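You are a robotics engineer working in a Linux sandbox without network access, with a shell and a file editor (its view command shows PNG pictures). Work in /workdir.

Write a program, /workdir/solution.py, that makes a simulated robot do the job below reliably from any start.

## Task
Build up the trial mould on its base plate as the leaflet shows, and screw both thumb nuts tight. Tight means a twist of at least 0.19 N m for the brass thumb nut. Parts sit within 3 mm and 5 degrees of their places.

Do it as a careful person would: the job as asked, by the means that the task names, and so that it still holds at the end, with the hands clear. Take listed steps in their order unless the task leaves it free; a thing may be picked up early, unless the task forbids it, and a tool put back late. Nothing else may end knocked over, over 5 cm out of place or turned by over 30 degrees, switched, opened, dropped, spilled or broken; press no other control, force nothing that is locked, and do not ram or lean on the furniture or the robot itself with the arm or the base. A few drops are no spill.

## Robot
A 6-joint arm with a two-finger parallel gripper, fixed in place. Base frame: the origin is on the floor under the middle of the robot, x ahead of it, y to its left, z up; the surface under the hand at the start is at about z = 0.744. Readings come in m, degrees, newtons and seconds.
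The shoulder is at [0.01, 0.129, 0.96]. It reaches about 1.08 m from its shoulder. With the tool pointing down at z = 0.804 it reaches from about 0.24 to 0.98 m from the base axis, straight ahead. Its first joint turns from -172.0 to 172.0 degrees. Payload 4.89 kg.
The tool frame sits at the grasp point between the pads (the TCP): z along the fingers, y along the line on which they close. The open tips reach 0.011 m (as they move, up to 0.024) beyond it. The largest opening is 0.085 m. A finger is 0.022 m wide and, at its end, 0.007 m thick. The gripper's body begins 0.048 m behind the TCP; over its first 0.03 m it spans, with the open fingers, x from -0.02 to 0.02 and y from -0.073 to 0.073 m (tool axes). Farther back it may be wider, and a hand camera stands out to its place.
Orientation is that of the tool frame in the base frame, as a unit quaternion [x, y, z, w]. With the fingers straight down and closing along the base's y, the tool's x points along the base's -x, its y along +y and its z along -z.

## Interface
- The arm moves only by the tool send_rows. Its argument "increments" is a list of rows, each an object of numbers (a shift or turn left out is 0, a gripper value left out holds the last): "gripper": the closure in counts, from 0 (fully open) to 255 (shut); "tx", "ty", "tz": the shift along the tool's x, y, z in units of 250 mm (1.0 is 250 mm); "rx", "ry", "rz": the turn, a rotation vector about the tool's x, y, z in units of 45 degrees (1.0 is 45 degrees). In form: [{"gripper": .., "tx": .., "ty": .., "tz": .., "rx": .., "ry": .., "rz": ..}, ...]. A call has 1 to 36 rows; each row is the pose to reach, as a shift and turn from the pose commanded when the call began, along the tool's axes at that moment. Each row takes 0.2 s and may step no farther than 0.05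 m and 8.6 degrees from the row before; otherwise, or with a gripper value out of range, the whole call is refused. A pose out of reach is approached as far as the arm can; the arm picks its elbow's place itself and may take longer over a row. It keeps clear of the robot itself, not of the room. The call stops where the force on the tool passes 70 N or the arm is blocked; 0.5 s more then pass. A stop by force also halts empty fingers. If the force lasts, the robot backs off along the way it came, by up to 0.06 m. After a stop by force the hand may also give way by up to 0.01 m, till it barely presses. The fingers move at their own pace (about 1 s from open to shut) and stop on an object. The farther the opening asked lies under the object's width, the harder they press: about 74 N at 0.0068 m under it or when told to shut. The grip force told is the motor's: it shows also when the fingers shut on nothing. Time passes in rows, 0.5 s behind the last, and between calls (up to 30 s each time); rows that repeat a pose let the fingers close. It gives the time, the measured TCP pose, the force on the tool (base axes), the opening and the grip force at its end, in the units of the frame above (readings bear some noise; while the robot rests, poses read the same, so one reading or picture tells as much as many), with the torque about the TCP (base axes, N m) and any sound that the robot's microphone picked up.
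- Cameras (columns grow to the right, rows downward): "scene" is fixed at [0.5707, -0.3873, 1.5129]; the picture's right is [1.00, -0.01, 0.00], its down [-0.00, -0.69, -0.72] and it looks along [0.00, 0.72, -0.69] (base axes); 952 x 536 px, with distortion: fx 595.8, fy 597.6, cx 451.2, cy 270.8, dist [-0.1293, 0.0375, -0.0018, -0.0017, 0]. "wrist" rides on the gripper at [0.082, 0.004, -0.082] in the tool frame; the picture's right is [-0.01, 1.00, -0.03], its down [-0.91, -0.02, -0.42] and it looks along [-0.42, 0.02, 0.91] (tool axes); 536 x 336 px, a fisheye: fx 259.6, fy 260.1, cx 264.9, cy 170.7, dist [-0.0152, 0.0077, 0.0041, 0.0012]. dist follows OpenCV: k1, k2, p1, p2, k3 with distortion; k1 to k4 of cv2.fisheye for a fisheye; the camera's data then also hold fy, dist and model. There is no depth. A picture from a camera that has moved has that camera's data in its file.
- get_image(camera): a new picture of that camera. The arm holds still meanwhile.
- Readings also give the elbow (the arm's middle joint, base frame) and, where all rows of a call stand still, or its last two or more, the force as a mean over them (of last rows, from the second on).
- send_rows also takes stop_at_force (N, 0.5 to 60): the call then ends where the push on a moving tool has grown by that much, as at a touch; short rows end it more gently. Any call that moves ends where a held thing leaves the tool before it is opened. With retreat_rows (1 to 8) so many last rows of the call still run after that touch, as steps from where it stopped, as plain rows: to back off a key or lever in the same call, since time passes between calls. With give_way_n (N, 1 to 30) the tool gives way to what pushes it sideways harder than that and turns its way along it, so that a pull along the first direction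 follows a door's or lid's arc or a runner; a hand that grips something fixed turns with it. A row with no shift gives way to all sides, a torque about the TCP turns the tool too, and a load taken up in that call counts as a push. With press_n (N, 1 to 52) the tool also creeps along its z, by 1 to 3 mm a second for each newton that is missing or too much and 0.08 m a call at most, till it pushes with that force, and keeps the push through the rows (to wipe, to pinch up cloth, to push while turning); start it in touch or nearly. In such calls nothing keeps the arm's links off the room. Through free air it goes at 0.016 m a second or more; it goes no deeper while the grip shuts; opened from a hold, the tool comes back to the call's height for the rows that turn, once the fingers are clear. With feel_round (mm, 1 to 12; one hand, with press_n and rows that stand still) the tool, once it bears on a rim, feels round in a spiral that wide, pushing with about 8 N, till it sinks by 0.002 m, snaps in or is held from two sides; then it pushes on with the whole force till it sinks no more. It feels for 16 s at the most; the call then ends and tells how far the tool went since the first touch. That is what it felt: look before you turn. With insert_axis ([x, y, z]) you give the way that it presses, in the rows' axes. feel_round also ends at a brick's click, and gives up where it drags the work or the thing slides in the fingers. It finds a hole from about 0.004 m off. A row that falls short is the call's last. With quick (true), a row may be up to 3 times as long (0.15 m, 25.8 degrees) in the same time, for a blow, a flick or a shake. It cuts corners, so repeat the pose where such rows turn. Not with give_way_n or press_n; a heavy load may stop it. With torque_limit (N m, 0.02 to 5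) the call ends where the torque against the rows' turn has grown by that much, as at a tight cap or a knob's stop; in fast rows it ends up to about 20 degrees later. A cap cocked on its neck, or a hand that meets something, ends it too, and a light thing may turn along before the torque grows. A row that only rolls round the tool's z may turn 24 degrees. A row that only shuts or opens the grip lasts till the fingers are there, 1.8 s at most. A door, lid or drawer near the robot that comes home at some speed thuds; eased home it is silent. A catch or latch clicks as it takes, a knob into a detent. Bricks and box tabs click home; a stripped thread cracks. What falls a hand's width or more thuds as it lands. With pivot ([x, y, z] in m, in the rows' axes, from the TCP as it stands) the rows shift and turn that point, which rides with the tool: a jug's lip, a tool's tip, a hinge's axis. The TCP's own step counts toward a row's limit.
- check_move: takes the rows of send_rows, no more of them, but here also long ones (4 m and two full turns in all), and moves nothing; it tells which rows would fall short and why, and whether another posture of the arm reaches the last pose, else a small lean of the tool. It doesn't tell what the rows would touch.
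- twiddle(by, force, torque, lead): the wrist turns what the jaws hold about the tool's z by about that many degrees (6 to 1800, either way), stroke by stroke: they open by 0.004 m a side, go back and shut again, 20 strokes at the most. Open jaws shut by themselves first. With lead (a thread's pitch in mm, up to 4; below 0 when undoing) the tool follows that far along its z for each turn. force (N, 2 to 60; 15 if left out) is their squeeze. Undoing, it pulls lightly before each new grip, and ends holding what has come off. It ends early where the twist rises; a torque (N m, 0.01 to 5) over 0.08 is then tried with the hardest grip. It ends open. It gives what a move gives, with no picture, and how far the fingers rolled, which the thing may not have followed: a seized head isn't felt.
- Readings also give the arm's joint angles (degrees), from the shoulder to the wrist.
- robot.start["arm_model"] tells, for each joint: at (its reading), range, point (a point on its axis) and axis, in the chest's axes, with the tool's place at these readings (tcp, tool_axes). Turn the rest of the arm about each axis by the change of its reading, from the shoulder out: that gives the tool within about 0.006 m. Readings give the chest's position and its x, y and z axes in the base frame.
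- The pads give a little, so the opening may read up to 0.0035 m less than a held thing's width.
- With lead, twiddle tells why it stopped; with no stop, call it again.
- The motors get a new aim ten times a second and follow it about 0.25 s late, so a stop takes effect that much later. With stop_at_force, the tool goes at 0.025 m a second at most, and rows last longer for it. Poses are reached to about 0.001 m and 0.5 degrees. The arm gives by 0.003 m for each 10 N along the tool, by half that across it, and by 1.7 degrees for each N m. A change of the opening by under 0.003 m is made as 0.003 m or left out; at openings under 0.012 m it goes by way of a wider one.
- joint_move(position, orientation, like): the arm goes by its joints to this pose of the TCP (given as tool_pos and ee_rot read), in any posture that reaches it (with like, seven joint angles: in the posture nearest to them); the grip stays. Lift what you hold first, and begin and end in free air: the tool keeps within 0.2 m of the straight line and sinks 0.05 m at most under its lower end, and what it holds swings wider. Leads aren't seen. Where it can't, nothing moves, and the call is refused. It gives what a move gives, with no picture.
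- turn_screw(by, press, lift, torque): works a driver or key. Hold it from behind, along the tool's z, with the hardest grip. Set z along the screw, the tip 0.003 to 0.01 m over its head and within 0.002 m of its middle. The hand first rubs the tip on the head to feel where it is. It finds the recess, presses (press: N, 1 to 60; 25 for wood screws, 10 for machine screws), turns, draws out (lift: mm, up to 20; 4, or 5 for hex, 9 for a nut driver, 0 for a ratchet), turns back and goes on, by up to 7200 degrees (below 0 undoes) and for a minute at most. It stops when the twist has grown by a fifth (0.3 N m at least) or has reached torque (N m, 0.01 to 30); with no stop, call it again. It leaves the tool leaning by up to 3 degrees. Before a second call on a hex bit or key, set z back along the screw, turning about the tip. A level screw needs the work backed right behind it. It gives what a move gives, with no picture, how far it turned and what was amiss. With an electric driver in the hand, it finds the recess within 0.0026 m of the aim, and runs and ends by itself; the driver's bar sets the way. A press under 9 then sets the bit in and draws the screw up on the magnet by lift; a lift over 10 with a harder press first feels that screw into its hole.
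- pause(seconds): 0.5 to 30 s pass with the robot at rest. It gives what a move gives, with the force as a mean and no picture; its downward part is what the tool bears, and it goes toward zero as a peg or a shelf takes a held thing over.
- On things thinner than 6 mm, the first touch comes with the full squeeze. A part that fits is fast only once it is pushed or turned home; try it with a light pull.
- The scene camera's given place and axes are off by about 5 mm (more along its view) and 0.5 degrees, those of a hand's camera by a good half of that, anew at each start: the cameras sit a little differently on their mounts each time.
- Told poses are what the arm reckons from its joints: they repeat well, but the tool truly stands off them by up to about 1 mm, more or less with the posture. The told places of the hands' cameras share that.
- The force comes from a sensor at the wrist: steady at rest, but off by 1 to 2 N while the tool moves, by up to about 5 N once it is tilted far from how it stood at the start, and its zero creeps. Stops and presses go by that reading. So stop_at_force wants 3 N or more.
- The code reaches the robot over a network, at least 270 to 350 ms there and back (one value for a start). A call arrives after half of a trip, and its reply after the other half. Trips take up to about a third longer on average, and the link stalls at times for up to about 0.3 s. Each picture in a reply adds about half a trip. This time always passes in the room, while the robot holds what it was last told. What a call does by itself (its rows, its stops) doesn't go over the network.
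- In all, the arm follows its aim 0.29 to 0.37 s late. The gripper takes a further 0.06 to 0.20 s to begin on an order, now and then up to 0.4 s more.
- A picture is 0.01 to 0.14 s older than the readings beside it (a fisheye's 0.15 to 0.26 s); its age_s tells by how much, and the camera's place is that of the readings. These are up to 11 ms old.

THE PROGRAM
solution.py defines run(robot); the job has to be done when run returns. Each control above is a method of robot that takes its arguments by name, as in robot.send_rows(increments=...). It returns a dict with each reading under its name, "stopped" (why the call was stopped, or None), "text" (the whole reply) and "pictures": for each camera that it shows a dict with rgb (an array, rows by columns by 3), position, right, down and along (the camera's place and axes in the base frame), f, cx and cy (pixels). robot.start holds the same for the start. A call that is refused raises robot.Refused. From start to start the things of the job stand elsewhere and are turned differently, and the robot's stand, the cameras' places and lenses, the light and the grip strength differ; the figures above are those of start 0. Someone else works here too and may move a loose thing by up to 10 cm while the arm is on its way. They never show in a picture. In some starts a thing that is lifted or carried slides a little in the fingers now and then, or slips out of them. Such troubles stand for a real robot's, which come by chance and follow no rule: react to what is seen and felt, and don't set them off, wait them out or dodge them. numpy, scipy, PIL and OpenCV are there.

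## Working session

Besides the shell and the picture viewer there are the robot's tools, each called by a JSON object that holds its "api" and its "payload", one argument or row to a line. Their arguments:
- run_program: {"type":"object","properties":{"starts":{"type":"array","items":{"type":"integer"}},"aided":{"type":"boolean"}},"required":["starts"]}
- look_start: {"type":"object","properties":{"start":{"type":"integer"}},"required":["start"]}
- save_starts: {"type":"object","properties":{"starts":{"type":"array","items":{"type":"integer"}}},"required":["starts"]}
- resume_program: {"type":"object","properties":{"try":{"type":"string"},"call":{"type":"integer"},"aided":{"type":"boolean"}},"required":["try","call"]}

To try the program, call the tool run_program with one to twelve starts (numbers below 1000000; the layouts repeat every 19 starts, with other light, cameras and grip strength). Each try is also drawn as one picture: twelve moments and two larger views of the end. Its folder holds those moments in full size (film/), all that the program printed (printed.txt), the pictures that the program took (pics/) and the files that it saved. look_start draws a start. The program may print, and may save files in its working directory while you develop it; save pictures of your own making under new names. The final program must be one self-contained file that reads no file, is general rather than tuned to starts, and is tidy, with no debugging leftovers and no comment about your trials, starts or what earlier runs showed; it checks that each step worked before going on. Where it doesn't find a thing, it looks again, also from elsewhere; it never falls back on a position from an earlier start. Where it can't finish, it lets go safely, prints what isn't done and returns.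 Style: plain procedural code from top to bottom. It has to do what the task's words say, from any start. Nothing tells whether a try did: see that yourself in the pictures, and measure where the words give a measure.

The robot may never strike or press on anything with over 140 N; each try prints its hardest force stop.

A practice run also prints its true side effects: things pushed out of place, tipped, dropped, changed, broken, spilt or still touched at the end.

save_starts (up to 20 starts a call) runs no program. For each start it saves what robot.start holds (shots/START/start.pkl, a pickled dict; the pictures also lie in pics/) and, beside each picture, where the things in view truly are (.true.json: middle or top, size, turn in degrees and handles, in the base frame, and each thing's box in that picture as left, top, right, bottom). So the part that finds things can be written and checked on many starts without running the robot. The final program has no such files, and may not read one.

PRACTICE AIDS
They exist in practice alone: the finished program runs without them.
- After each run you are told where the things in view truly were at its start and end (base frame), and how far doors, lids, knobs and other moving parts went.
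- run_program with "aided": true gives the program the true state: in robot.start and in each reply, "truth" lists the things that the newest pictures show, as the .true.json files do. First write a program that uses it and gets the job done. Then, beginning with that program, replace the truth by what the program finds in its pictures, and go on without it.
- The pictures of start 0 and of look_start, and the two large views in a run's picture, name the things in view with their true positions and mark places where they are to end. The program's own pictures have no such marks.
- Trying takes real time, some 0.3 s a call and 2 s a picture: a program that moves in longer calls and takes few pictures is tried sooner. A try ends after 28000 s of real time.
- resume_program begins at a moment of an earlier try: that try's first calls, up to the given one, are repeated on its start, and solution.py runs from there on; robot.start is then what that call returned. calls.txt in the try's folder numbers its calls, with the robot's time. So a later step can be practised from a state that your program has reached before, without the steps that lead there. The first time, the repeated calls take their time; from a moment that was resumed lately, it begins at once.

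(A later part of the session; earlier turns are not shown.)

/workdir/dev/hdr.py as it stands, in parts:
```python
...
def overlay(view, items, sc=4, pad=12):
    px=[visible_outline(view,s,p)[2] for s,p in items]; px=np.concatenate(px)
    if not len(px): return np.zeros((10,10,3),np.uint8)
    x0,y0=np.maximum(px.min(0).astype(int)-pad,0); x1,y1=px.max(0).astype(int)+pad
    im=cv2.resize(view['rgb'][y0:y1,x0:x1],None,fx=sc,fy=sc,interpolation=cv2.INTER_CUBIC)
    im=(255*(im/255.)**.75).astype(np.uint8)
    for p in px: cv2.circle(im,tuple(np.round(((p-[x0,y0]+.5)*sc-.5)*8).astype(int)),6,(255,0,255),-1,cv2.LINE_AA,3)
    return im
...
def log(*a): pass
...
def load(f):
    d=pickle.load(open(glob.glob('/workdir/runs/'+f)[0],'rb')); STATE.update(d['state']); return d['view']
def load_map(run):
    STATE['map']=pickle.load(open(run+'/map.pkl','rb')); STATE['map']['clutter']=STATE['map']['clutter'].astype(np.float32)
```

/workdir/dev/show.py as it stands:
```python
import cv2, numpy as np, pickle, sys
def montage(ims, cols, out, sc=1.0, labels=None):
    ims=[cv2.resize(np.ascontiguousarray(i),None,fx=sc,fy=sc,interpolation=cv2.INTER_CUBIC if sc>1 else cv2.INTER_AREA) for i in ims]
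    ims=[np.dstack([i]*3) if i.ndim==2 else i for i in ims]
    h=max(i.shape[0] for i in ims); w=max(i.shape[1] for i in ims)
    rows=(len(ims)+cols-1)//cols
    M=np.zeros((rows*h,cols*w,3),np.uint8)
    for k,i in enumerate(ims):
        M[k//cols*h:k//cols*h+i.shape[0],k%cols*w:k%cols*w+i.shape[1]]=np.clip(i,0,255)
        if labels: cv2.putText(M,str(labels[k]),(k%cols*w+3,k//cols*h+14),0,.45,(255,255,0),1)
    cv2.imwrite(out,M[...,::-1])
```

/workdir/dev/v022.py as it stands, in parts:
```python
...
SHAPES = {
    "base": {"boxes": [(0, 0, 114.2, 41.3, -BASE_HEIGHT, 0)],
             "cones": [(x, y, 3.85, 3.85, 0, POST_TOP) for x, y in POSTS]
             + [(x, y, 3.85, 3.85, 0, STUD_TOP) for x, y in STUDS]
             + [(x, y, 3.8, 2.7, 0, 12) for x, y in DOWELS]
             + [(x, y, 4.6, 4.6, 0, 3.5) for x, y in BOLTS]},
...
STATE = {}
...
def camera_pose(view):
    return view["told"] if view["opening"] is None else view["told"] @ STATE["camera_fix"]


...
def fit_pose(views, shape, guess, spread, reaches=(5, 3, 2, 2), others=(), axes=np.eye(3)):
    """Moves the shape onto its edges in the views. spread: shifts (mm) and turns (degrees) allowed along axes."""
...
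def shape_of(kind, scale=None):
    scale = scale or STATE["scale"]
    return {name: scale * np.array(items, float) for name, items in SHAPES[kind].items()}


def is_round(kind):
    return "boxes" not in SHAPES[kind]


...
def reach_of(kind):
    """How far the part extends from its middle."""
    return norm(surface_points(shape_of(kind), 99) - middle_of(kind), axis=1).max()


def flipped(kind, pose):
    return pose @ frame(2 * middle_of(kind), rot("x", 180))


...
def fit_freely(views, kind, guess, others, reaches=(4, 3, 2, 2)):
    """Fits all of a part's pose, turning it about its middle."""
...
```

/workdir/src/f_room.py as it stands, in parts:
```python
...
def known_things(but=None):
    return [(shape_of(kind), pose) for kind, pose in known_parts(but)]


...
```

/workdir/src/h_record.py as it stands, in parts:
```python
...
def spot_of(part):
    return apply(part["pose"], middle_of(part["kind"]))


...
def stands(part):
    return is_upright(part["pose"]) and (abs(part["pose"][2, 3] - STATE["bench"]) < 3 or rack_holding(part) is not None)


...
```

```bash
cd /workdir && sed -n '305,533p' /tmp/s.txt | grep -v "look over\|INJECTED\|cost [0-9]* $" | cut -c1-100; cat dev/K
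```

```text
== 023_start139 layout 6 1974.8 state 29_19
 333 DROPPED epin [635 375 73] 18.0
 357 stray epin 0.53 44/36 tilt 93 [162 71 -9]
 386 stray epin 0.46 33/23 tilt 93 [163 71 -11]
 502 pick epin [177 -36 0] cost 222 STRAY [-1 0 0] open 15
 516 sight epin [0 0 -0] agree 0.37
 522 set down [67 -102 -15] [180 56 0] up 1
 562 stray epin 0.71 76/44 tilt 0 [67 -100 20]
 650 DROPPED retainer plate [360 667 78] 59.2
 675 stray retainer plate 0.91 243/-21 tilt 180 [-311 69 -11]
 754 DROPPED return spring [574 327 102] 27.2
 779 stray return spring 0.65 62/2 tilt 91 [169 -89 -8]
 807 stray return spring 0.54 46/0 tilt 90 [168 -89 -8]
 852 pick return spring [107 -36 0] cost 106 STRAY [-1 -0 0] open 31
 872 set down [138 -90 -15] [150 54 0] up 1
 912 stray return spring 0.82 109/0 tilt 0 [138 -90 -3]
 978 DROPPED riser block [634 431 71] 14.7
1002 stray riser block 0.79 140/70 tilt 0 [91 87 13]
1033 SLID
1094 SLID
1188 SAYS heard: thud
1188 DROPPED core insert [517 341 114] 53.199999999999996
1213 stray core insert 0.90 124/4 tilt 179 [56 -75 -5]
1276 sight core insert [-0 -0 -0] agree -1.00
1292 SLID
1326 DROPPED thumb nut [494 328 78] 34.5
1353 stray thumb nut 0.88 96/31 tilt 1 [80 -107 -8]
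1751 DROPPED leader pin [458 467 128] 20.8
1778 stray leader pin 0.64 50/27 tilt 1 [-65 -2 102]
1804 stray leader pin 0.62 51/20 tilt 0 [-65 -2 102]
1808 pick leader pin [-23 0 0] cost 40 STRAY [-1 1 0] open 26
1829 set down [-170 7 -15] [0 -0 0] up 1
1866 stray leader pin 0.70 77/48 tilt 0 [-170 6 8]
== 023_start141 layout 8 1878.5 state 28_19
 226 DROPPED stop collar [614 688 66] 27.7
 251 stray stop collar 0.85 96/-0 tilt 2 [-41 135 -10]
 312 DROPPED ejector plate [396 722 55] 30.8
 335 stray ejector plate 0.79 193/121 tilt 0 [-210 -9 -9]
 411 SAYS heard: thud
 411 DROPPED epin [697 565 78] 16.7
 436 stray epin 0.51 42/38 tilt 92 [85 118 -10]
 465 stray epin 0.49 39/33 tilt 91 [84 118 -9]
 576 pick epin [-10 -36 0] cost 166 STRAY [0 -1 0] open 27
 594 set down [263 -89 -15] [-60 56 0] up 1
 633 stray epin 0.67 70/44 tilt 1 [262 -91 18]
 840 DROPPED riser block [475 569 68] 63.1
 866 stray riser block 0.69 89/56 tilt 90 [-22 -134 12]
 924 pick riser block [76 -36 -0] cost 101 STRAY [-1 0 0] open 36
 945 set down [-188 -58 41] [150 54 0] up -1
 983 stray riser block 0.75 129/61 tilt 0 [-186 -58 12]
1036 SLID
1082 DROPPED core plate [468 649 126] 63.1
1106 stray core plate 0.78 227/165 tilt 0 [-149 -44 -5]
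1214 set down [320 -93 -15] [30 -22 0] up 1
1218 DROPPED core insert [828 346 66] 50.5
1242 stray core insert 0.82 126/-0 tilt 2 [381 26 -6]
1303 DROPPED thumb nut [468 565 78] 33.099999999999994
1329 stray thumb nut 0.85 90/33 tilt 1 [-36 -96 -8]
== 023_start142 layout 9 1837.2 state 28_19
 219 set down [325 -8 -15] [0 -15 0] up 1
 378 DROPPED epin [555 515 102] 18.5
 403 stray epin 0.58 50/37 tilt 92 [52 95 -14]
 432 stray epin 0.50 41/27 tilt 92 [52 94 -13]
 513 pick epin [-121 -29 0] cost 226 STRAY [0 -1 0] open 21
 523 sight epin [0 1 0] agree 0.42
 534 set down [325 -8 -15] [-60 57 0] up 1
 572 stray epin 0.65 63/38 tilt 0 [328 -10 21]
 660 DROPPED retainer plate [402 487 67] 61.199999999999996
 683 stray retainer plate 0.94 256/0 tilt 0 [-81 -151 -12]
 832 DROPPED riser block [498 686 71] 69.6
 856 stray riser block 0.74 110/87 tilt 89 [-208 142 -5]
 923 pick riser block [65 -36 -0] cost 93 STRAY [0 1 0] open 73
 944 set down [-200 81 -15] [-30 54 0] up 1
 982 stray riser block 0.85 156/86 tilt 0 [-200 82 14]
1183 SAYS heard: thud
1183 DROPPED thumb nut [523 418 102] 36.0
1208 stray thumb nut 0.89 98/29 tilt 1 [85 -88 -8]
1704 DROPPED leader pin [577 556 117] 22.4
1728 stray leader pin 0.67 74/37 tilt 0 [21 67 7]
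1753 sight leader pin [0 0 0] agree -1.00
1757 set down [41 100 -15] [30 -0 0] up 1
1811 sight leader pin [0 0 -0] agree -1.00
== 023_start143 layout 10 2123.4 state 32_19
 188 SAYS heard: thud
 188 DROPPED stop collar [531 594 136] 30.4
 211 stray stop collar 0.90 78/-0 tilt 1 [-58 -32 4]
 239 stray stop collar 0.87 62/0 tilt 1 [-58 -32 4]
 243 pick stop collar [64 0 0] cost 72 STRAY [-0 -1 0] open 35
 262 set down [-40 -100 -16] [60 -0 0] up 1
 299 stray stop collar 0.87 104/-0 tilt 1 [-40 -99 -13]
 580 SAYS heard: thud
 580 DROPPED epin [604 511 138] 18.4
 605 stray epin 0.51 34/26 tilt 107 [96 66 -3]
 605 record fitted pin 0.45
 605 record fitted pin 0.45
 605 record fitted pin 0.47
 634 stray epin 0.43 21/15 tilt 108 [96 67 -3]
 639 pick epin [53 7 0] cost 478 STRAY [-1 0 0] open 22
 661 set down [318 -74 -9] [-30 -11 0] up -0
 702 stray epin 0.48 40/35 tilt 93 [356 -62 -11]
 728 stray epin 0.43 30/21 tilt 92 [356 -63 -12]
 756 record fitted pin 0.42
 756 record fitted pin 0.47
 758 pick epin [150 -36 0] cost 108 STRAY [-1 -0 0] open 22
 766 sight epin [1 -1 0] agree 0.44
 772 sight epin [-1 1 -1] agree 0.43
 778 set down [383 -62 -16] [120 56 0] up 1
 815 stray epin 0.56 49/28 tilt 0 [384 -62 22]
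 879 record fitted pin 0.44
 978 DROPPED return spring [586 424 89] 28.5
1003 stray return spring 0.56 39/0 tilt 90 [123 -114 -10]
1031 stray return spring 0.48 34/0 tilt 90 [123 -114 -10]
1035 pick return spring [53 -22 0] cost 113 STRAY [0 -1 0] open 26
1055 set down [158 -95 -16] [150 58 0] up 1
1095 stray return spring 0.76 90/-0 tilt 0 [156 -96 -3]
1162 SAYS heard: thud
1162 DROPPED riser block [516 583 134] 72.0
1186 stray riser block 0.69 107/67 tilt 89 [-10 -119 -5]
1246 pick riser block [53 -36 0] cost 98 STRAY [0 1 0] open 76
1267 set down [-196 -89 47] [120 54 0] up -1
1306 stray riser block 0.71 114/69 tilt 0 [-195 -90 13]
1427 DROPPED core insert [531 449 66] 56.300000000000004
1453 stray core insert 0.72 102/2 tilt 1 [56 -117 -6]
1515 set down [327 -63 -16] [0 -22 0] up 1
1591 DROPPED thumb nut [473 544 115] 37.1
1615 stray thumb nut 0.76 74/17 tilt 1 [-35 -75 -9]
2029 sight leader pin [0 0 -0] agree -1.00
2074 set down [228 -51 -16] [-120 29 0] up 1
#!/usr/bin/env python3
# K scale overlay(0/1) crop(x0,y0,x1,y1 or -) files...
import sys; sys.path.insert(0,'/workdir/dev')
from hdr import *
sc=float(sys.argv[1]); ims=[]; labs=[]
for f in sys.argv[4:]:
    d=pickle.load(open(f,'rb')); STATE.update(d['state']); v=d['view']
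    x0,y0,x1,y1=[int(a) for a in sys.argv[3].split(',')] if sys.argv[3]!='-' else (0,0,*v['rgb'].shape[1::-1])
    im=cv2.resize(v['rgb'][y0:y1,x0:x1],None,fx=sc,fy=sc,interpolation=cv2.INTER_CUBIC); im=(255*(im/255.)**.8).astype(np.uint8)
    if sys.argv[2]=='1':
        for s,p in d['items']:
            for q in visible_outline(v,s,p)[2]: cv2.circle(im,tuple(np.round(((q-[x0,y0]+.5)*sc-.5)*8).astype(int)),5,(255,0,255),-1,cv2.LINE_AA,3)
    ims.append(im); labs.append(f.split('/')[-1][:-4])
montage(ims,max(1,min(len(ims),1700//ims[0].shape[1])),'/workdir/v/a.png',1,labs)
```

```bash
cd /workdir && cat dev/hdr.py; ls runs/023_start139/ | grep -n round | head -20; grep -n -A12 '"ejector pin"' shots/0/pics/000_scene.true.json | head -40; python3 -c "
import json;d=json.load(open('/workdir/shots/0/pics/000_scene.true.json'));print([t for t in (d if isinstance(d,list) else d['things']) if 'pin' in str(t)][:7])" | cut -c1-1500
```

```text
import sys, pickle, json, time
sys.path.insert(0,'/workdir/dev')
import cv2, numpy as np
from numpy.linalg import inv, norm
from scipy.spatial.transform import Rotation
from show import montage
np.set_printoptions(precision=2,suppress=True,linewidth=200)
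import glob
for _f in sorted(glob.glob('/workdir/src/*.py')): exec(compile(open(_f).read(),_f,'exec'))
STATE['camera_fix']=np.eye(4)
def overlay(view, items, sc=4, pad=12):
    px=[visible_outline(view,s,p)[2] for s,p in items]; px=np.concatenate(px)
    if not len(px): return np.zeros((10,10,3),np.uint8)
    x0,y0=np.maximum(px.min(0).astype(int)-pad,0); x1,y1=px.max(0).astype(int)+pad
    im=cv2.resize(view['rgb'][y0:y1,x0:x1],None,fx=sc,fy=sc,interpolation=cv2.INTER_CUBIC)
    im=(255*(im/255.)**.75).astype(np.uint8)
    for p in px: cv2.circle(im,tuple(np.round(((p-[x0,y0]+.5)*sc-.5)*8).astype(int)),6,(255,0,255),-1,cv2.LINE_AA,3)
    return im
def surveys(pattern='runs/00[678]_*'):
    for f in sorted(glob.glob('/workdir/'+pattern+'/survey.pkl')):
        d=pickle.load(open(f,'rb')); n=int(f.split('start')[1].split('/')[0]); STATE.clear(); STATE.update(d['state'])
        d['n']=n; d['truth']=json.load(open(f'/workdir/shots/{n%19}/pics/000_scene.true.json'))['things']
        T={x['name']:x for x in d['truth']}
        d['scale']=(T['silver core plate']['size'][0]*184+T['black ejector plate']['size'][0]*126+T['ejector pin']['size'][2]*73)*1000/(184**2+126**2+73**2); d['bench']=1000*T['silver core plate']['foot_top_z'][0]
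        yield d
NAMES={'black ejector plate':'ejector plate','red retainer plate':'retainer plate','silver core plate':'core plate','ejector pin':'ejector pin','brass stop collar':'stop collar','blue return spring':'return spring','grey riser block':'riser block','copper core insert':'core insert','black leader pin':'leader pin','brass thumb nut':'thumb nut'}
def calibrated(which=None):
    D=pickle.load(open('/workdir/dev/cal.pkl','rb'))
    for k in sorted(D):
        if which is None or k in which:
            d=D[k]; STATE.clear(); STATE.update(d['state']); d['k']=k
            yield d
def worlds(which=None):
    F=pickle.load(open('/workdir/dev/found.pkl','rb'))
    for d in calibrated(which):
        STATE.update(fitted=[],held=None,unsure=[],loose=[dict(kind=k,pose=p,lost=False) for k,ps in F[d['k']].items() for p in ps])
        map_clutter(d['views']+d['close'])
        yield d
def mosaic(views,c,half,pitch):
    g=plane_grid(c,half,pitch,STATE['bench']); acc=0; tot=0
    for v in views:
        px=project(v,g); w=sample(clear_of_fingers(v),px)/norm(g-camera_pose(v)[:3,3],axis=2)**14*1e36
        acc=acc+sample(v['rgb'],px)*w[...,None]; tot=tot+w
    return (acc/np.maximum(tot,1e-12)[...,None]).astype(np.uint8)
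def log(*a): pass
def keep(*a): pass
def triangulate(obs,x0):
    from scipy.optimize import least_squares
    r=least_squares(lambda p:np.concatenate([project(v,p[None])[0]-q for v,q in obs]),x0); return r.x,r.cost
def load(f):
    d=pickle.load(open(glob.glob('/workdir/runs/'+f)[0],'rb')); STATE.update(d['state']); return d['view']
def load_map(run):
    STATE['map']=pickle.load(open(run+'/map.pkl','rb')); STATE['map']['clutter']=STATE['map']['clutter'].astype(np.float32)
18:k015_round310.pkl
19:k016_round310.pkl
20:k017_round310.pkl
21:k018_round310.pkl
22:k019_round206.pkl
23:k020_round206.pkl
24:k021_round206.pkl
25:k022_round206.pkl
40:k037_round310.pkl
41:k038_round310.pkl
42:k039_round310.pkl
43:k040_round310.pkl
48:k045_round310.pkl
49:k046_round310.pkl
50:k047_round310.pkl
51:k048_round310.pkl
54:k051_round310.pkl
55:k052_round310.pkl
56:k053_round310.pkl
57:k054_round310.pkl
1:{"time_s": 0.0, "things": [{"name": "black ejector plate", "centre": [0.362, 0.584, 0.75], "size": [0.13, 0.052, 0.012], "yaw": -37.0, "tilt": 0, "foot_top_z": [0.744, 0.757], "box": [317, 188, 380, 228]}, {"name": "red retainer plate", "centre": [0.447, 0.707, 0.749], "size": [0.13, 0.052, 0.01], "yaw": 40.0, "tilt": 0, "foot_top_z": [0.744, 0.755], "box": [362, 155, 424, 192]}, {"name": "silver core plate", "centre": [0.313, 0.488, 0.755], "size": [0.19, 0.06, 0.021], "yaw": 132.0, "tilt": 0, "foot_top_z": [0.744, 0.765], "box": [278, 204, 359, 274]}, {"name": "ejector pin", "centre": [0.736, 0.281, 0.793], "size": [0.013, 0.013, 0.075], "yaw": 93.0, "tilt": 0, "foot_top_z": [0.756, 0.831], "box": [545, 283, 556, 315]}, {"name": "ejector pin", "centre": [0.766, 0.263, 0.793], "size": [0.013, 0.013, 0.075], "yaw": 162.0, "tilt": 0, "foot_top_z": [0.756, 0.831], "box": [564, 292, 576, 324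]}, {"name": "ejector pin", "centre": [0.796, 0.245, 0.793], "size": [0.013, 0.013, 0.075], "yaw": 74.0, "tilt": 0, "foot_top_z": [0.756, 0.831], "box": [584, 299, 597, 332]}, {"name": "ejector pin", "centre": [0.826, 0.227, 0.793], "size": [0.013, 0.013, 0.075], "yaw": 97.0, "tilt": 0, "foot_top_z": [0.756, 0.831], "box": [604, 307, 618, 340]}, {"name": "brass stop collar", "centre": [0.751, 0.012, 0.749], "size": [0.021, 0.02, 0.01], "yaw": 4.0, "tilt": 0, "foot_top_z": [0.744, 0.755], "box": [572, 454, 589, 471]}, {"name": "blue return spring", "centre": [0.677, 0.478, 0.758], "size": [0.019, 0.018, 0.027], "yaw": 135.0, "tilt": 0, "foot_top_z": [0.744, 0.771], "box": [499, 230, 511, 246]}, {"name": "grey riser block", "centre": [0.529, 0.632, 0.775], "size": [0.025, 0.06, 0.061], "yaw": 171.0, "tilt": 0, "foot_top_z": [0.744, 0.805], "box": [421, 163, 438, 204]}, {"name": "copper core insert", "centre": [0.908, 0.113, 0.755], "size": [0.035, 0.045, 0.022], "yaw": -110.0, "tilt": 0, "foot_top_z": [0.744, 0.766], "box": [655, 381, 691, 415]}, {"name": "black leader pin", "centre": [0.888, 0.296, 0.769], "size": [0.015, 0.015, 0.05], "yaw": 161.0, "tilt": 0, "foot_top_z": [0.744, 0.794], "box": [630, 291, 642, 315]}, {"name": "brass stop collar", "centre": [0.646, 0.259, 0.749], "size": [0.021, 0.02, 0.01], "yaw": -18.0, "tilt": 0, "foot_top_z": [0.744, 0.755], "box": [490, 322, 502, 335]}, {"name": "blue return spring", "centre": [0.495, 0.223, 0.758], "size": [0.019, 0.018, 0.027], "yaw": -99.0, "tilt": 0, "foot_top_z": [0.744, 0.771], "box": [397, 333, 410, 352]}, {"name": "grey riser block", "centre": [0.52, 0.302, 0.775], "size": [0.025, 0.06, 0.061], "yaw": 56.0, "tilt": 0, "foot_top_z": [0.744, 0.805], "box": [400, 276, 439, 323]}, {"name": "copper core insert",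 "centre": [0.706, 0.144, 0.755], "size": [0.035, 0.045, 0.022], "yaw": 73.0, "tilt": 0, "foot_top_z": [0.744, 0.766], "box": [522, 367, 556, 400]}]}
[{'name': 'ejector pin', 'centre': [0.736, 0.281, 0.793], 'size': [0.013, 0.013, 0.075], 'yaw': 93.0, 'tilt': 0, 'foot_top_z': [0.756, 0.831], 'box': [545, 283, 556, 315]}, {'name': 'ejector pin', 'centre': [0.766, 0.263, 0.793], 'size': [0.013, 0.013, 0.075], 'yaw': 162.0, 'tilt': 0, 'foot_top_z': [0.756, 0.831], 'box': [564, 292, 576, 324]}, {'name': 'ejector pin', 'centre': [0.796, 0.245, 0.793], 'size': [0.013, 0.013, 0.075], 'yaw': 74.0, 'tilt': 0, 'foot_top_z': [0.756, 0.831], 'box': [584, 299, 597, 332]}, {'name': 'ejector pin', 'centre': [0.826, 0.227, 0.793], 'size': [0.013, 0.013, 0.075], 'yaw': 97.0, 'tilt': 0, 'foot_top_z': [0.756, 0.831], 'box': [604, 307, 618, 340]}, {'name': 'black leader pin', 'centre': [0.888, 0.296, 0.769], 'size': [0.015, 0.015, 0.05], 'yaw': 161.0, 'tilt': 0, 'foot_top_z': [0.744, 0.794], 'box': [630, 291, 642, 315]}]
```

```bash
cd /workdir && cat > dev/t17.py <<'E'
from hdr import *
ims=[]
for run,k in (('023_start139',19),('023_start138',None)):
    fs=sorted(glob.glob(f'/workdir/runs/{run}/k*round2*.pkl'))
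    if k is None: fs=[f for f in fs if 'round21' in f or 'round209' in f][:4]
    else: fs=fs[:4]
    print(fs)
    views=[load(f[len('/workdir/runs/'):]) for f in fs]; load_map('/workdir/runs/'+run)
    part=[p for p in STATE['loose'] if p['kind']=='ejector pin' and not stands(p)][0]
    pose,a=fit_freely(views,'ejector pin',part['pose'],known_things(but=part)); print(a)
    for v in views:
        im=overlay(v,[(shape_of('ejector pin'),pose)],4,14); ims.append(im)
montage(ims,4,'/workdir/v/a.png',1)
E
cd dev && OMP_NUM_THREADS=1 python3 t17.py
```

```text
['/workdir/runs/023_start139/k019_round206.pkl', '/workdir/runs/023_start139/k020_round206.pkl', '/workdir/runs/023_start139/k021_round206.pkl', '/workdir/runs/023_start139/k022_round206.pkl']
0.441137555432107
['/workdir/runs/023_start138/k067_round210.pkl', '/workdir/runs/023_start138/k068_round210.pkl', '/workdir/runs/023_start138/k069_round210.pkl', '/workdir/runs/023_start138/k070_round210.pkl']
0.4700832345481819
```

View /workdir/v/a.png

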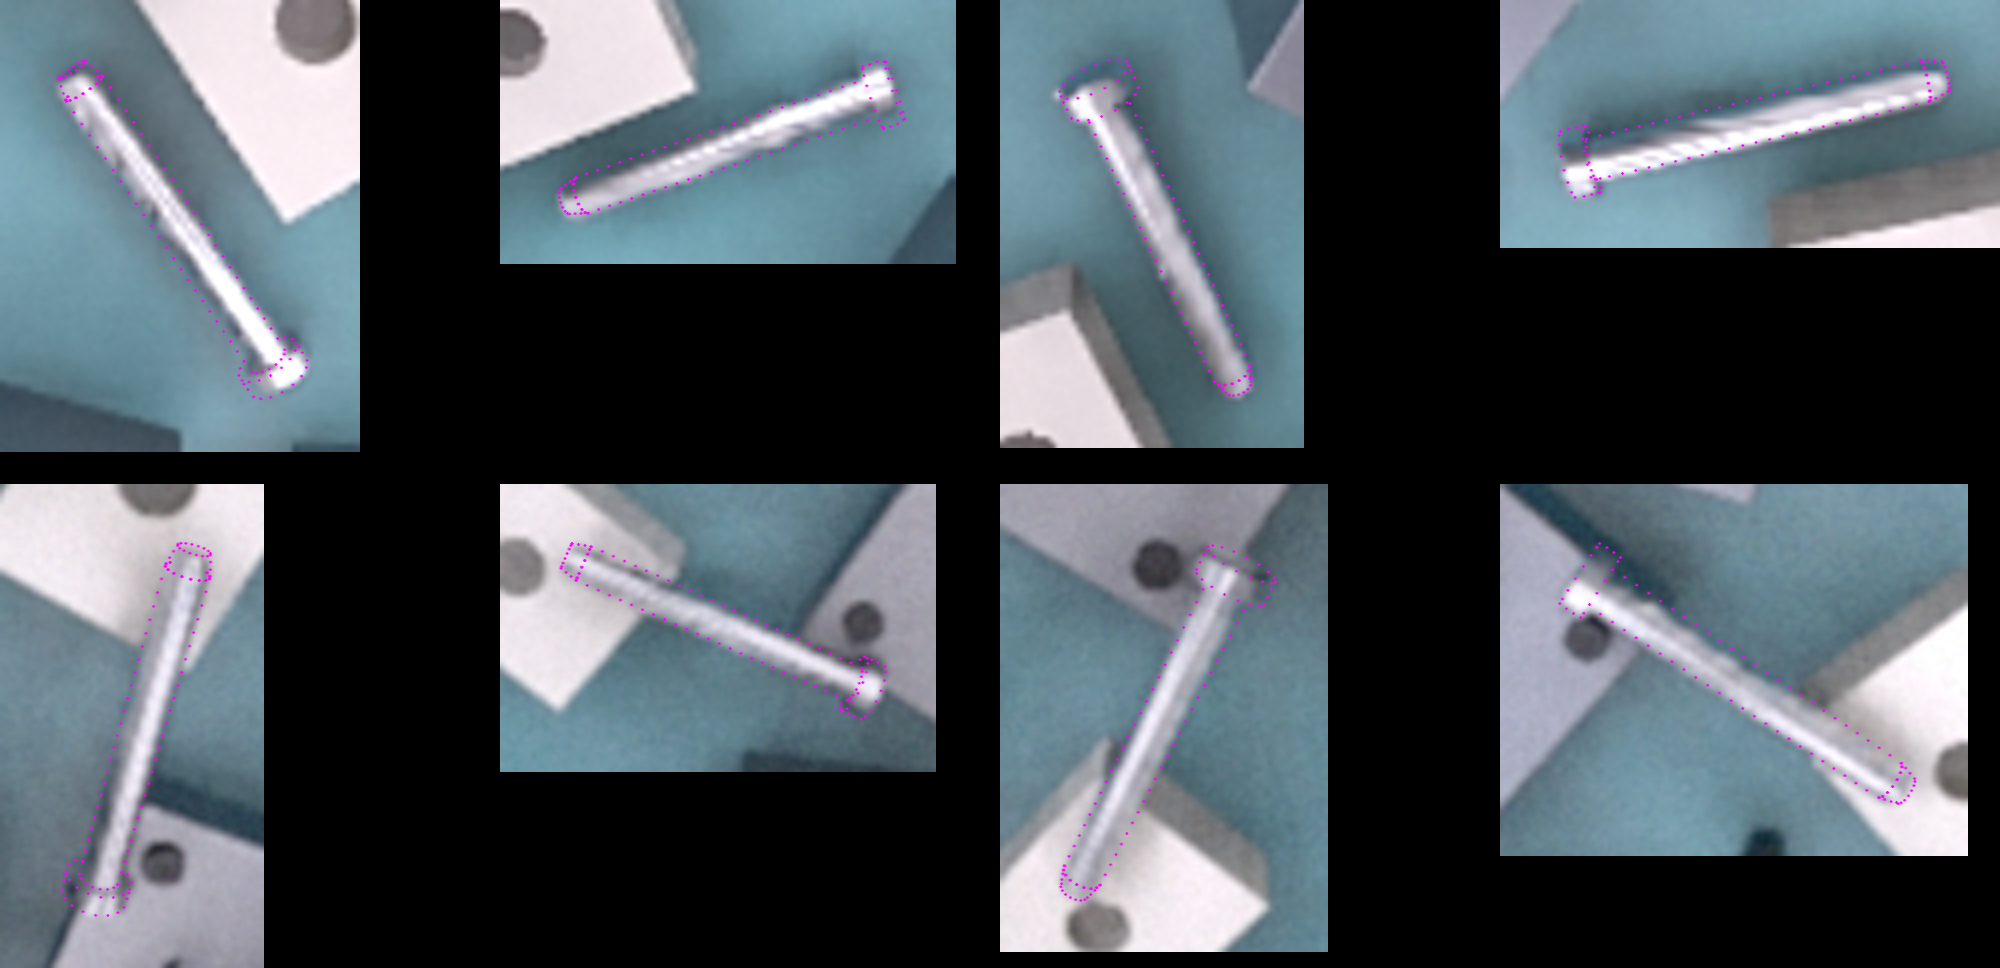

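```bash
cd /workdir && cat > dev/t18.py <<'E'
from hdr import *
import re
S=[]
for run in sorted(glob.glob('/workdir/runs/023_*')):
    fs=[f for f in sorted(glob.glob(run+'/k*round*.pkl')) if 'round310' not in f]
    n=0
    for i in range(0,len(fs)-3,4):
        views=[load(f[len('/workdir/runs/'):]) for f in fs[i:i+4]]
        d=int(re.search(r'round(\d+)',fs[i])[1])
        c=np.mean([camera_pose(v)[:3,3]+d*camera_pose(v)[:3,2] for v in views],0)
        parts=[p for p in STATE['loose'] if not p['lost'] and is_round(p['kind']) and abs(p['pose'][2,2])<.8 and int(170+reach_of(p['kind']))==d]
        if not parts or n>5: continue
        n+=1
        part=min(parts,key=lambda p:norm(spot_of(p)-c)); kind=part['kind']; orig=SHAPES[kind]['cones']; out=[]
        others=known_things(but=part)
        for dr in (0,.4,.7,1,1.3):
            SHAPES[kind]['cones']=[(x,y,a-dr,b-dr,l,h) for x,y,a,b,l,h in orig]
            pose,a=fit_freely(views,kind,part['pose'],others); pf,af=fit_freely(views,kind,flipped(kind,part['pose']),others)
            out.append('%.2f/%.2f'%(a,af))
        SHAPES[kind]['cones']=orig
        print(run[-3:],fs[i][-17:-13],kind,'tilt %.0f'%np.degrees(np.arccos(part['pose'][2,2])),*out)
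E
cd dev && OMP_NUM_THREADS=1 python3 t18.py
```

```text
136 k023 ejector pin tilt 92 0.47/0.39 0.53/0.43 0.58/0.46 0.61/0.51 0.61/0.56
136 k041 ejector pin tilt 92 0.42/0.36 0.45/0.43 0.47/0.45 0.52/0.45 0.58/0.51
136 k065 ejector pin tilt 108 0.42/0.37 0.52/0.45 0.59/0.50 0.62/0.51 0.60/0.49
136 k069 ejector pin tilt 92 0.40/0.40 0.47/0.43 0.55/0.46 0.64/0.51 0.69/0.53
136 k073 ejector pin tilt 107 0.42/0.42 0.48/0.45 0.55/0.49 0.58/0.50 0.59/0.49
136 k077 ejector pin tilt 127 0.47/0.38 0.51/0.41 0.51/0.42 0.50/0.41 0.50/0.40
138 k067 ejector pin tilt 92 0.47/0.48 0.51/0.50 0.58/0.53 0.59/0.53 0.56/0.50
138 k077 ejector pin tilt 92 0.50/0.42 0.52/0.50 0.60/0.53 0.60/0.52 0.56/0.52
138 k087 ejector pin tilt 92 0.47/0.45 0.53/0.51 0.57/0.57 0.58/0.59 0.55/0.55
138 k097 ejector pin tilt 92 0.48/0.46 0.52/0.50 0.57/0.53 0.59/0.55 0.56/0.51
138 k149 ejector pin tilt 131 0.50/0.31 0.47/0.33 0.47/0.33 0.47/0.34 0.43/0.37
138 k159 ejector pin tilt 92 0.47/0.46 0.48/0.46 0.48/0.48 0.52/0.48 0.56/0.50
139 k019 ejector pin tilt 92 0.44/0.42 0.51/0.46 0.57/0.51 0.62/0.53 0.61/0.52
139 k065 return spring tilt 90 0.52/0.54 0.58/0.58 0.59/0.58 0.55/0.53 0.50/0.48
141 k031 ejector pin tilt 92 0.48/0.46 0.53/0.47 0.57/0.50 0.61/0.51 0.62/0.54
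142 k025 ejector pin tilt 92 0.49/0.43 0.48/0.50 0.52/0.51 0.56/0.51 0.61/0.56
143 k051 ejector pin tilt 107 0.43/0.38 0.44/0.38 0.48/0.40 0.52/0.43 0.56/0.46
143 k061 ejector pin tilt 92 0.43/0.40 0.52/0.45 0.61/0.49 0.63/0.52 0.58/0.46
143 k097 return spring tilt 90 0.47/0.43 0.53/0.54 0.54/0.55 0.52/0.53 0.47/0.49
144 k041 ejector pin tilt 92 0.48/0.44 0.47/0.45 0.52/0.50 0.53/0.54 0.51/0.53
144 k051 ejector pin tilt 92 0.45/0.43 0.50/0.45 0.54/0.47 0.57/0.49 0.60/0.50
144 k061 ejector pin tilt 92 0.42/0.41 0.43/0.45 0.48/0.47 0.49/0.50 0.49/0.53
144 k071 ejector pin tilt 92 0.48/0.44 0.50/0.47 0.55/0.50 0.57/0.51 0.57/0.49
144 k080 ejector pin tilt 92 0.47/0.43 0.53/0.47 0.59/0.49 0.61/0.48 0.60/0.50
144 k090 ejector pin tilt 85 0.47/0.47 0.50/0.55 0.52/0.59 0.52/0.59 0.51/0.59
```

```bash
cd /workdir && sed -e 's/if not parts or n>5: continue/parts=[p for p in parts if p["kind"]=="leader pin"]\n        if not parts: continue/' dev/t18.py > dev/t18b.py && cd dev && OMP_NUM_THREADS=1 python3 t18b.py; cat > t19.py <<'E'
from hdr import *
kind='ejector pin'; orig=SHAPES[kind]['cones']; R=[]
fs=sorted(glob.glob('/workdir/runs/02[23]_*/k*check_ejector_pin.pkl'))
for f in fs:
    d=pickle.load(open(f,'rb')); STATE.update(d['state']); v=d['view']; out=[]
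    for dr in (0,.3,.6,.9):
        SHAPES[kind]['cones']=[(x,y,a-dr,b-dr,l,h) for x,y,a,b,l,h in orig]
        out.append(fit_pose([v],shape_of(kind),d['items'][0][1],[.1,.3,3,0,0,0],others=known_things())[1])
    R.append(out)
R=np.array(R); print(len(R),R.mean(0),R.min(0),np.sort(R[:,0])[:8]); print([fs[i][14:] for i in np.argsort(R[:,0])[:4]])
import re,collections
A=collections.defaultdict(list)
for f in sorted(glob.glob('/workdir/runs/02[23]_*/log.txt')):
    for l in open(f):
        t=l[7:].strip()
        if t.startswith('pick'): k=t[5:].split(' [')[0]
        if t.startswith('seen over'): A['seen',k].append(float(t.split()[2]))
        if t.startswith('record fitted') and 'None' not in t: A['rec','fitted'].append(float(t.split()[-1]))
for k in sorted(A): print(k,len(A[k]),np.sort(A[k])[:8],np.median(A[k]))
E
OMP_NUM_THREADS=1 python3 t19.py
```

```text
138 k247 leader pin tilt 93 0.47/0.38 0.49/0.39 0.48/0.40 0.41/0.41 0.43/0.40
138 k307 leader pin tilt 93 0.53/0.39 0.50/0.42 0.45/0.45 0.43/0.44 0.47/0.42
69 [0.64 0.58 0.51 0.49] [0.42 0.44 0.4  0.38] [0.42 0.51 0.52 0.53 0.55 0.56 0.57 0.57]
['023_start135/k046_check_ejector_pin.pkl', '023_start138/k176_check_ejector_pin.pkl', '023_start143/k078_check_ejector_pin.pkl', '023_start139/k026_check_ejector_pin.pkl']
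('rec', 'fitted') 115 [0.15 0.16 0.17 0.2  0.24 0.42 0.44 0.45] 0.56
('seen', 'core insert') 30 [0.64 0.66 0.66 0.7  0.71 0.71 0.73 0.73] 0.77
('seen', 'core plate') 15 [0.68 0.79 0.8  0.8  0.82 0.83 0.83 0.84] 0.84
('seen', 'ejector pin') 69 [0.41 0.5  0.52 0.52 0.52 0.53 0.55 0.56] 0.64
('seen', 'ejector plate') 16 [0.68 0.68 0.7  0.71 0.72 0.72 0.72 0.73] 0.735
('seen', 'leader pin') 30 [0.6  0.61 0.61 0.62 0.63 0.63 0.63 0.64] 0.675
('seen', 'retainer plate') 16 [0.59 0.6  0.64 0.64 0.66 0.68 0.7  0.7 ] 0.7
('seen', 'return spring') 32 [0.58 0.59 0.59 0.61 0.61 0.62 0.63 0.64] 0.68
('seen', 'riser block') 31 [0.74 0.76 0.77 0.77 0.77 0.77 0.77 0.8 ] 0.82
('seen', 'stop collar') 32 [0.64 0.68 0.68 0.71 0.73 0.74 0.74 0.75] 0.795
('seen', 'thumb nut') 145 [0.58 0.58 0.59 0.6  0.6  0.61 0.61 0.62] 0.7
```

```bash
cd /workdir && cat dev/ed.py dev/t15.py; awk '/023_start144/,0' /tmp/s.txt | sed -n '146,400p' | grep -v "look over\|stray riser block 0.[0-3]" | cut -c1-100 | head -50; grep -h "stray" runs/02[23]_start1[1-3]*/log.txt runs/023_start14[1-3]/log.txt | awk '{k=$3" "$4; s=$6; if(!(k in m)||s<m[k])m[k]=s} END{for(k in m)print k,m[k]}'
```

```text
def sub(p,*pairs):
    s=open(p).read()
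    for a,b in pairs:
        assert a in s,(p,a)
        s=s.replace(a,b)
    open(p,'w').write(s)
def cut(p,a,b,new):
    s=open(p).read(); i=s.index(a); j=s.index(b,i) if b else len(s); open(p,'w').write(s[:i]+new+s[j:])
from hdr import *
import hdr
from t12 import crop
hdr.log=lambda *a: print(*a)
ims=[];labs=[]
for arg in sys.argv[1:]:
    r,k=arg.split('/'); k=int(k); print('==',arg)
    V=[load('%s/k%03d*'%(r,i)) for i in range(k,k+4)]; load_map('/workdir/runs/'+r); STATE['unsure']=[]
    for p in STATE['loose']: p['lost']=bool(p.get('lost'))
    lost=[p for p in STATE['loose'] if p['lost']]
    rays=[camera_pose(v) for v in V]; spot=spot_of(lost[-1]) if lost else apply(STATE['base'],[0,0,40])
    found=find_lost(V,spot); check_record(V,spot,found); found+=find_lost(V,spot)
    for p in found:
        t=time.time(); g=plan_grasp(p)
        print(p['kind'],'seat' if seat_under(p) is not None else '',stands(p),g and ('%.0f'%g['cost'],angles_of(g['pose']),g['line']),'%.0fs'%(time.time()-t))
    for v in V:
        c=project(v,spot[None]+[0,0,25])[0]; sc=2.4; n=400; M=np.array([[sc,0,n/2-sc*c[0]],[0,sc,n/2-sc*c[1]]])
        im=cv2.warpAffine(v['rgb'],M,(n,n),flags=cv2.INTER_CUBIC)
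        for p in found:
            for q in visible_outline(v,shape_of(p['kind']),p['pose'],known_things(p))[2]: cv2.circle(im,tuple(np.round((M@[*q,1])*8).astype(int)),4,(255,255,0),-1,cv2.LINE_AA,3)
        ims.append(im); labs.append(arg)
montage(ims,4,'/workdir/v/a.png',1,labs)
2581 pick riser block [206 36 13] cost 236 STRAY [0 -1 0] open 82
2596 sight riser block [1 -0 0] agree 0.13
2619 stray riser block 0.40 20/19 tilt 150 [41 239 28]
2624 SEARCH riser block
2778 SEARCH riser block
2845 stray riser block 0.41 13/12 tilt 46 [103 234 81]
2934 SEARCH riser block
3093 SEARCH riser block
3160 stray riser block 0.44 18/16 tilt 90 [323 392 15]
3191 NO GRASP ['riser block']
3219 SEARCH riser block
3374 SEARCH riser block
3440 stray riser block 0.40 16/11 tilt 132 [95 249 69]
3523 stray riser block 0.40 15/13 tilt 143 [-77 227 24]
3528 SEARCH riser block
3686 SEARCH riser block
3844 SEARCH riser block
4000 SEARCH riser block
4157 SEARCH riser block
4313 SEARCH riser block
4463 SEARCH riser block
4622 SEARCH riser block
4691 stray riser block 0.40 13/12 tilt 135 [106 241 75]
4782 SEARCH riser block
4935 SEARCH riser block
5101 SEARCH riser block
5260 SEARCH riser block
5330 stray riser block 0.43 15/13 tilt 134 [108 239 77]
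5354 stray riser block 0.41 16/14 tilt 138 [63 206 104]
5360 pick riser block [206 36 14] cost 207 STRAY [0 -1 0] open 82
5367 sight riser block [-0 -1 0] agree 0.10
5390 stray riser block 0.40 20/19 tilt 153 [54 240 31]
5396 SEARCH riser block
5551 SEARCH riser block
5619 stray riser block 0.41 15/13 tilt 44 [113 243 46]
leader pin 0.47
return spring 0.48
retainer plate 0.81
riser block 0.69
core insert 0.72
core plate 0.78
thumb nut 0.72
ejector plate 0.72
ejector pin 0.33
stop collar 0.81
```

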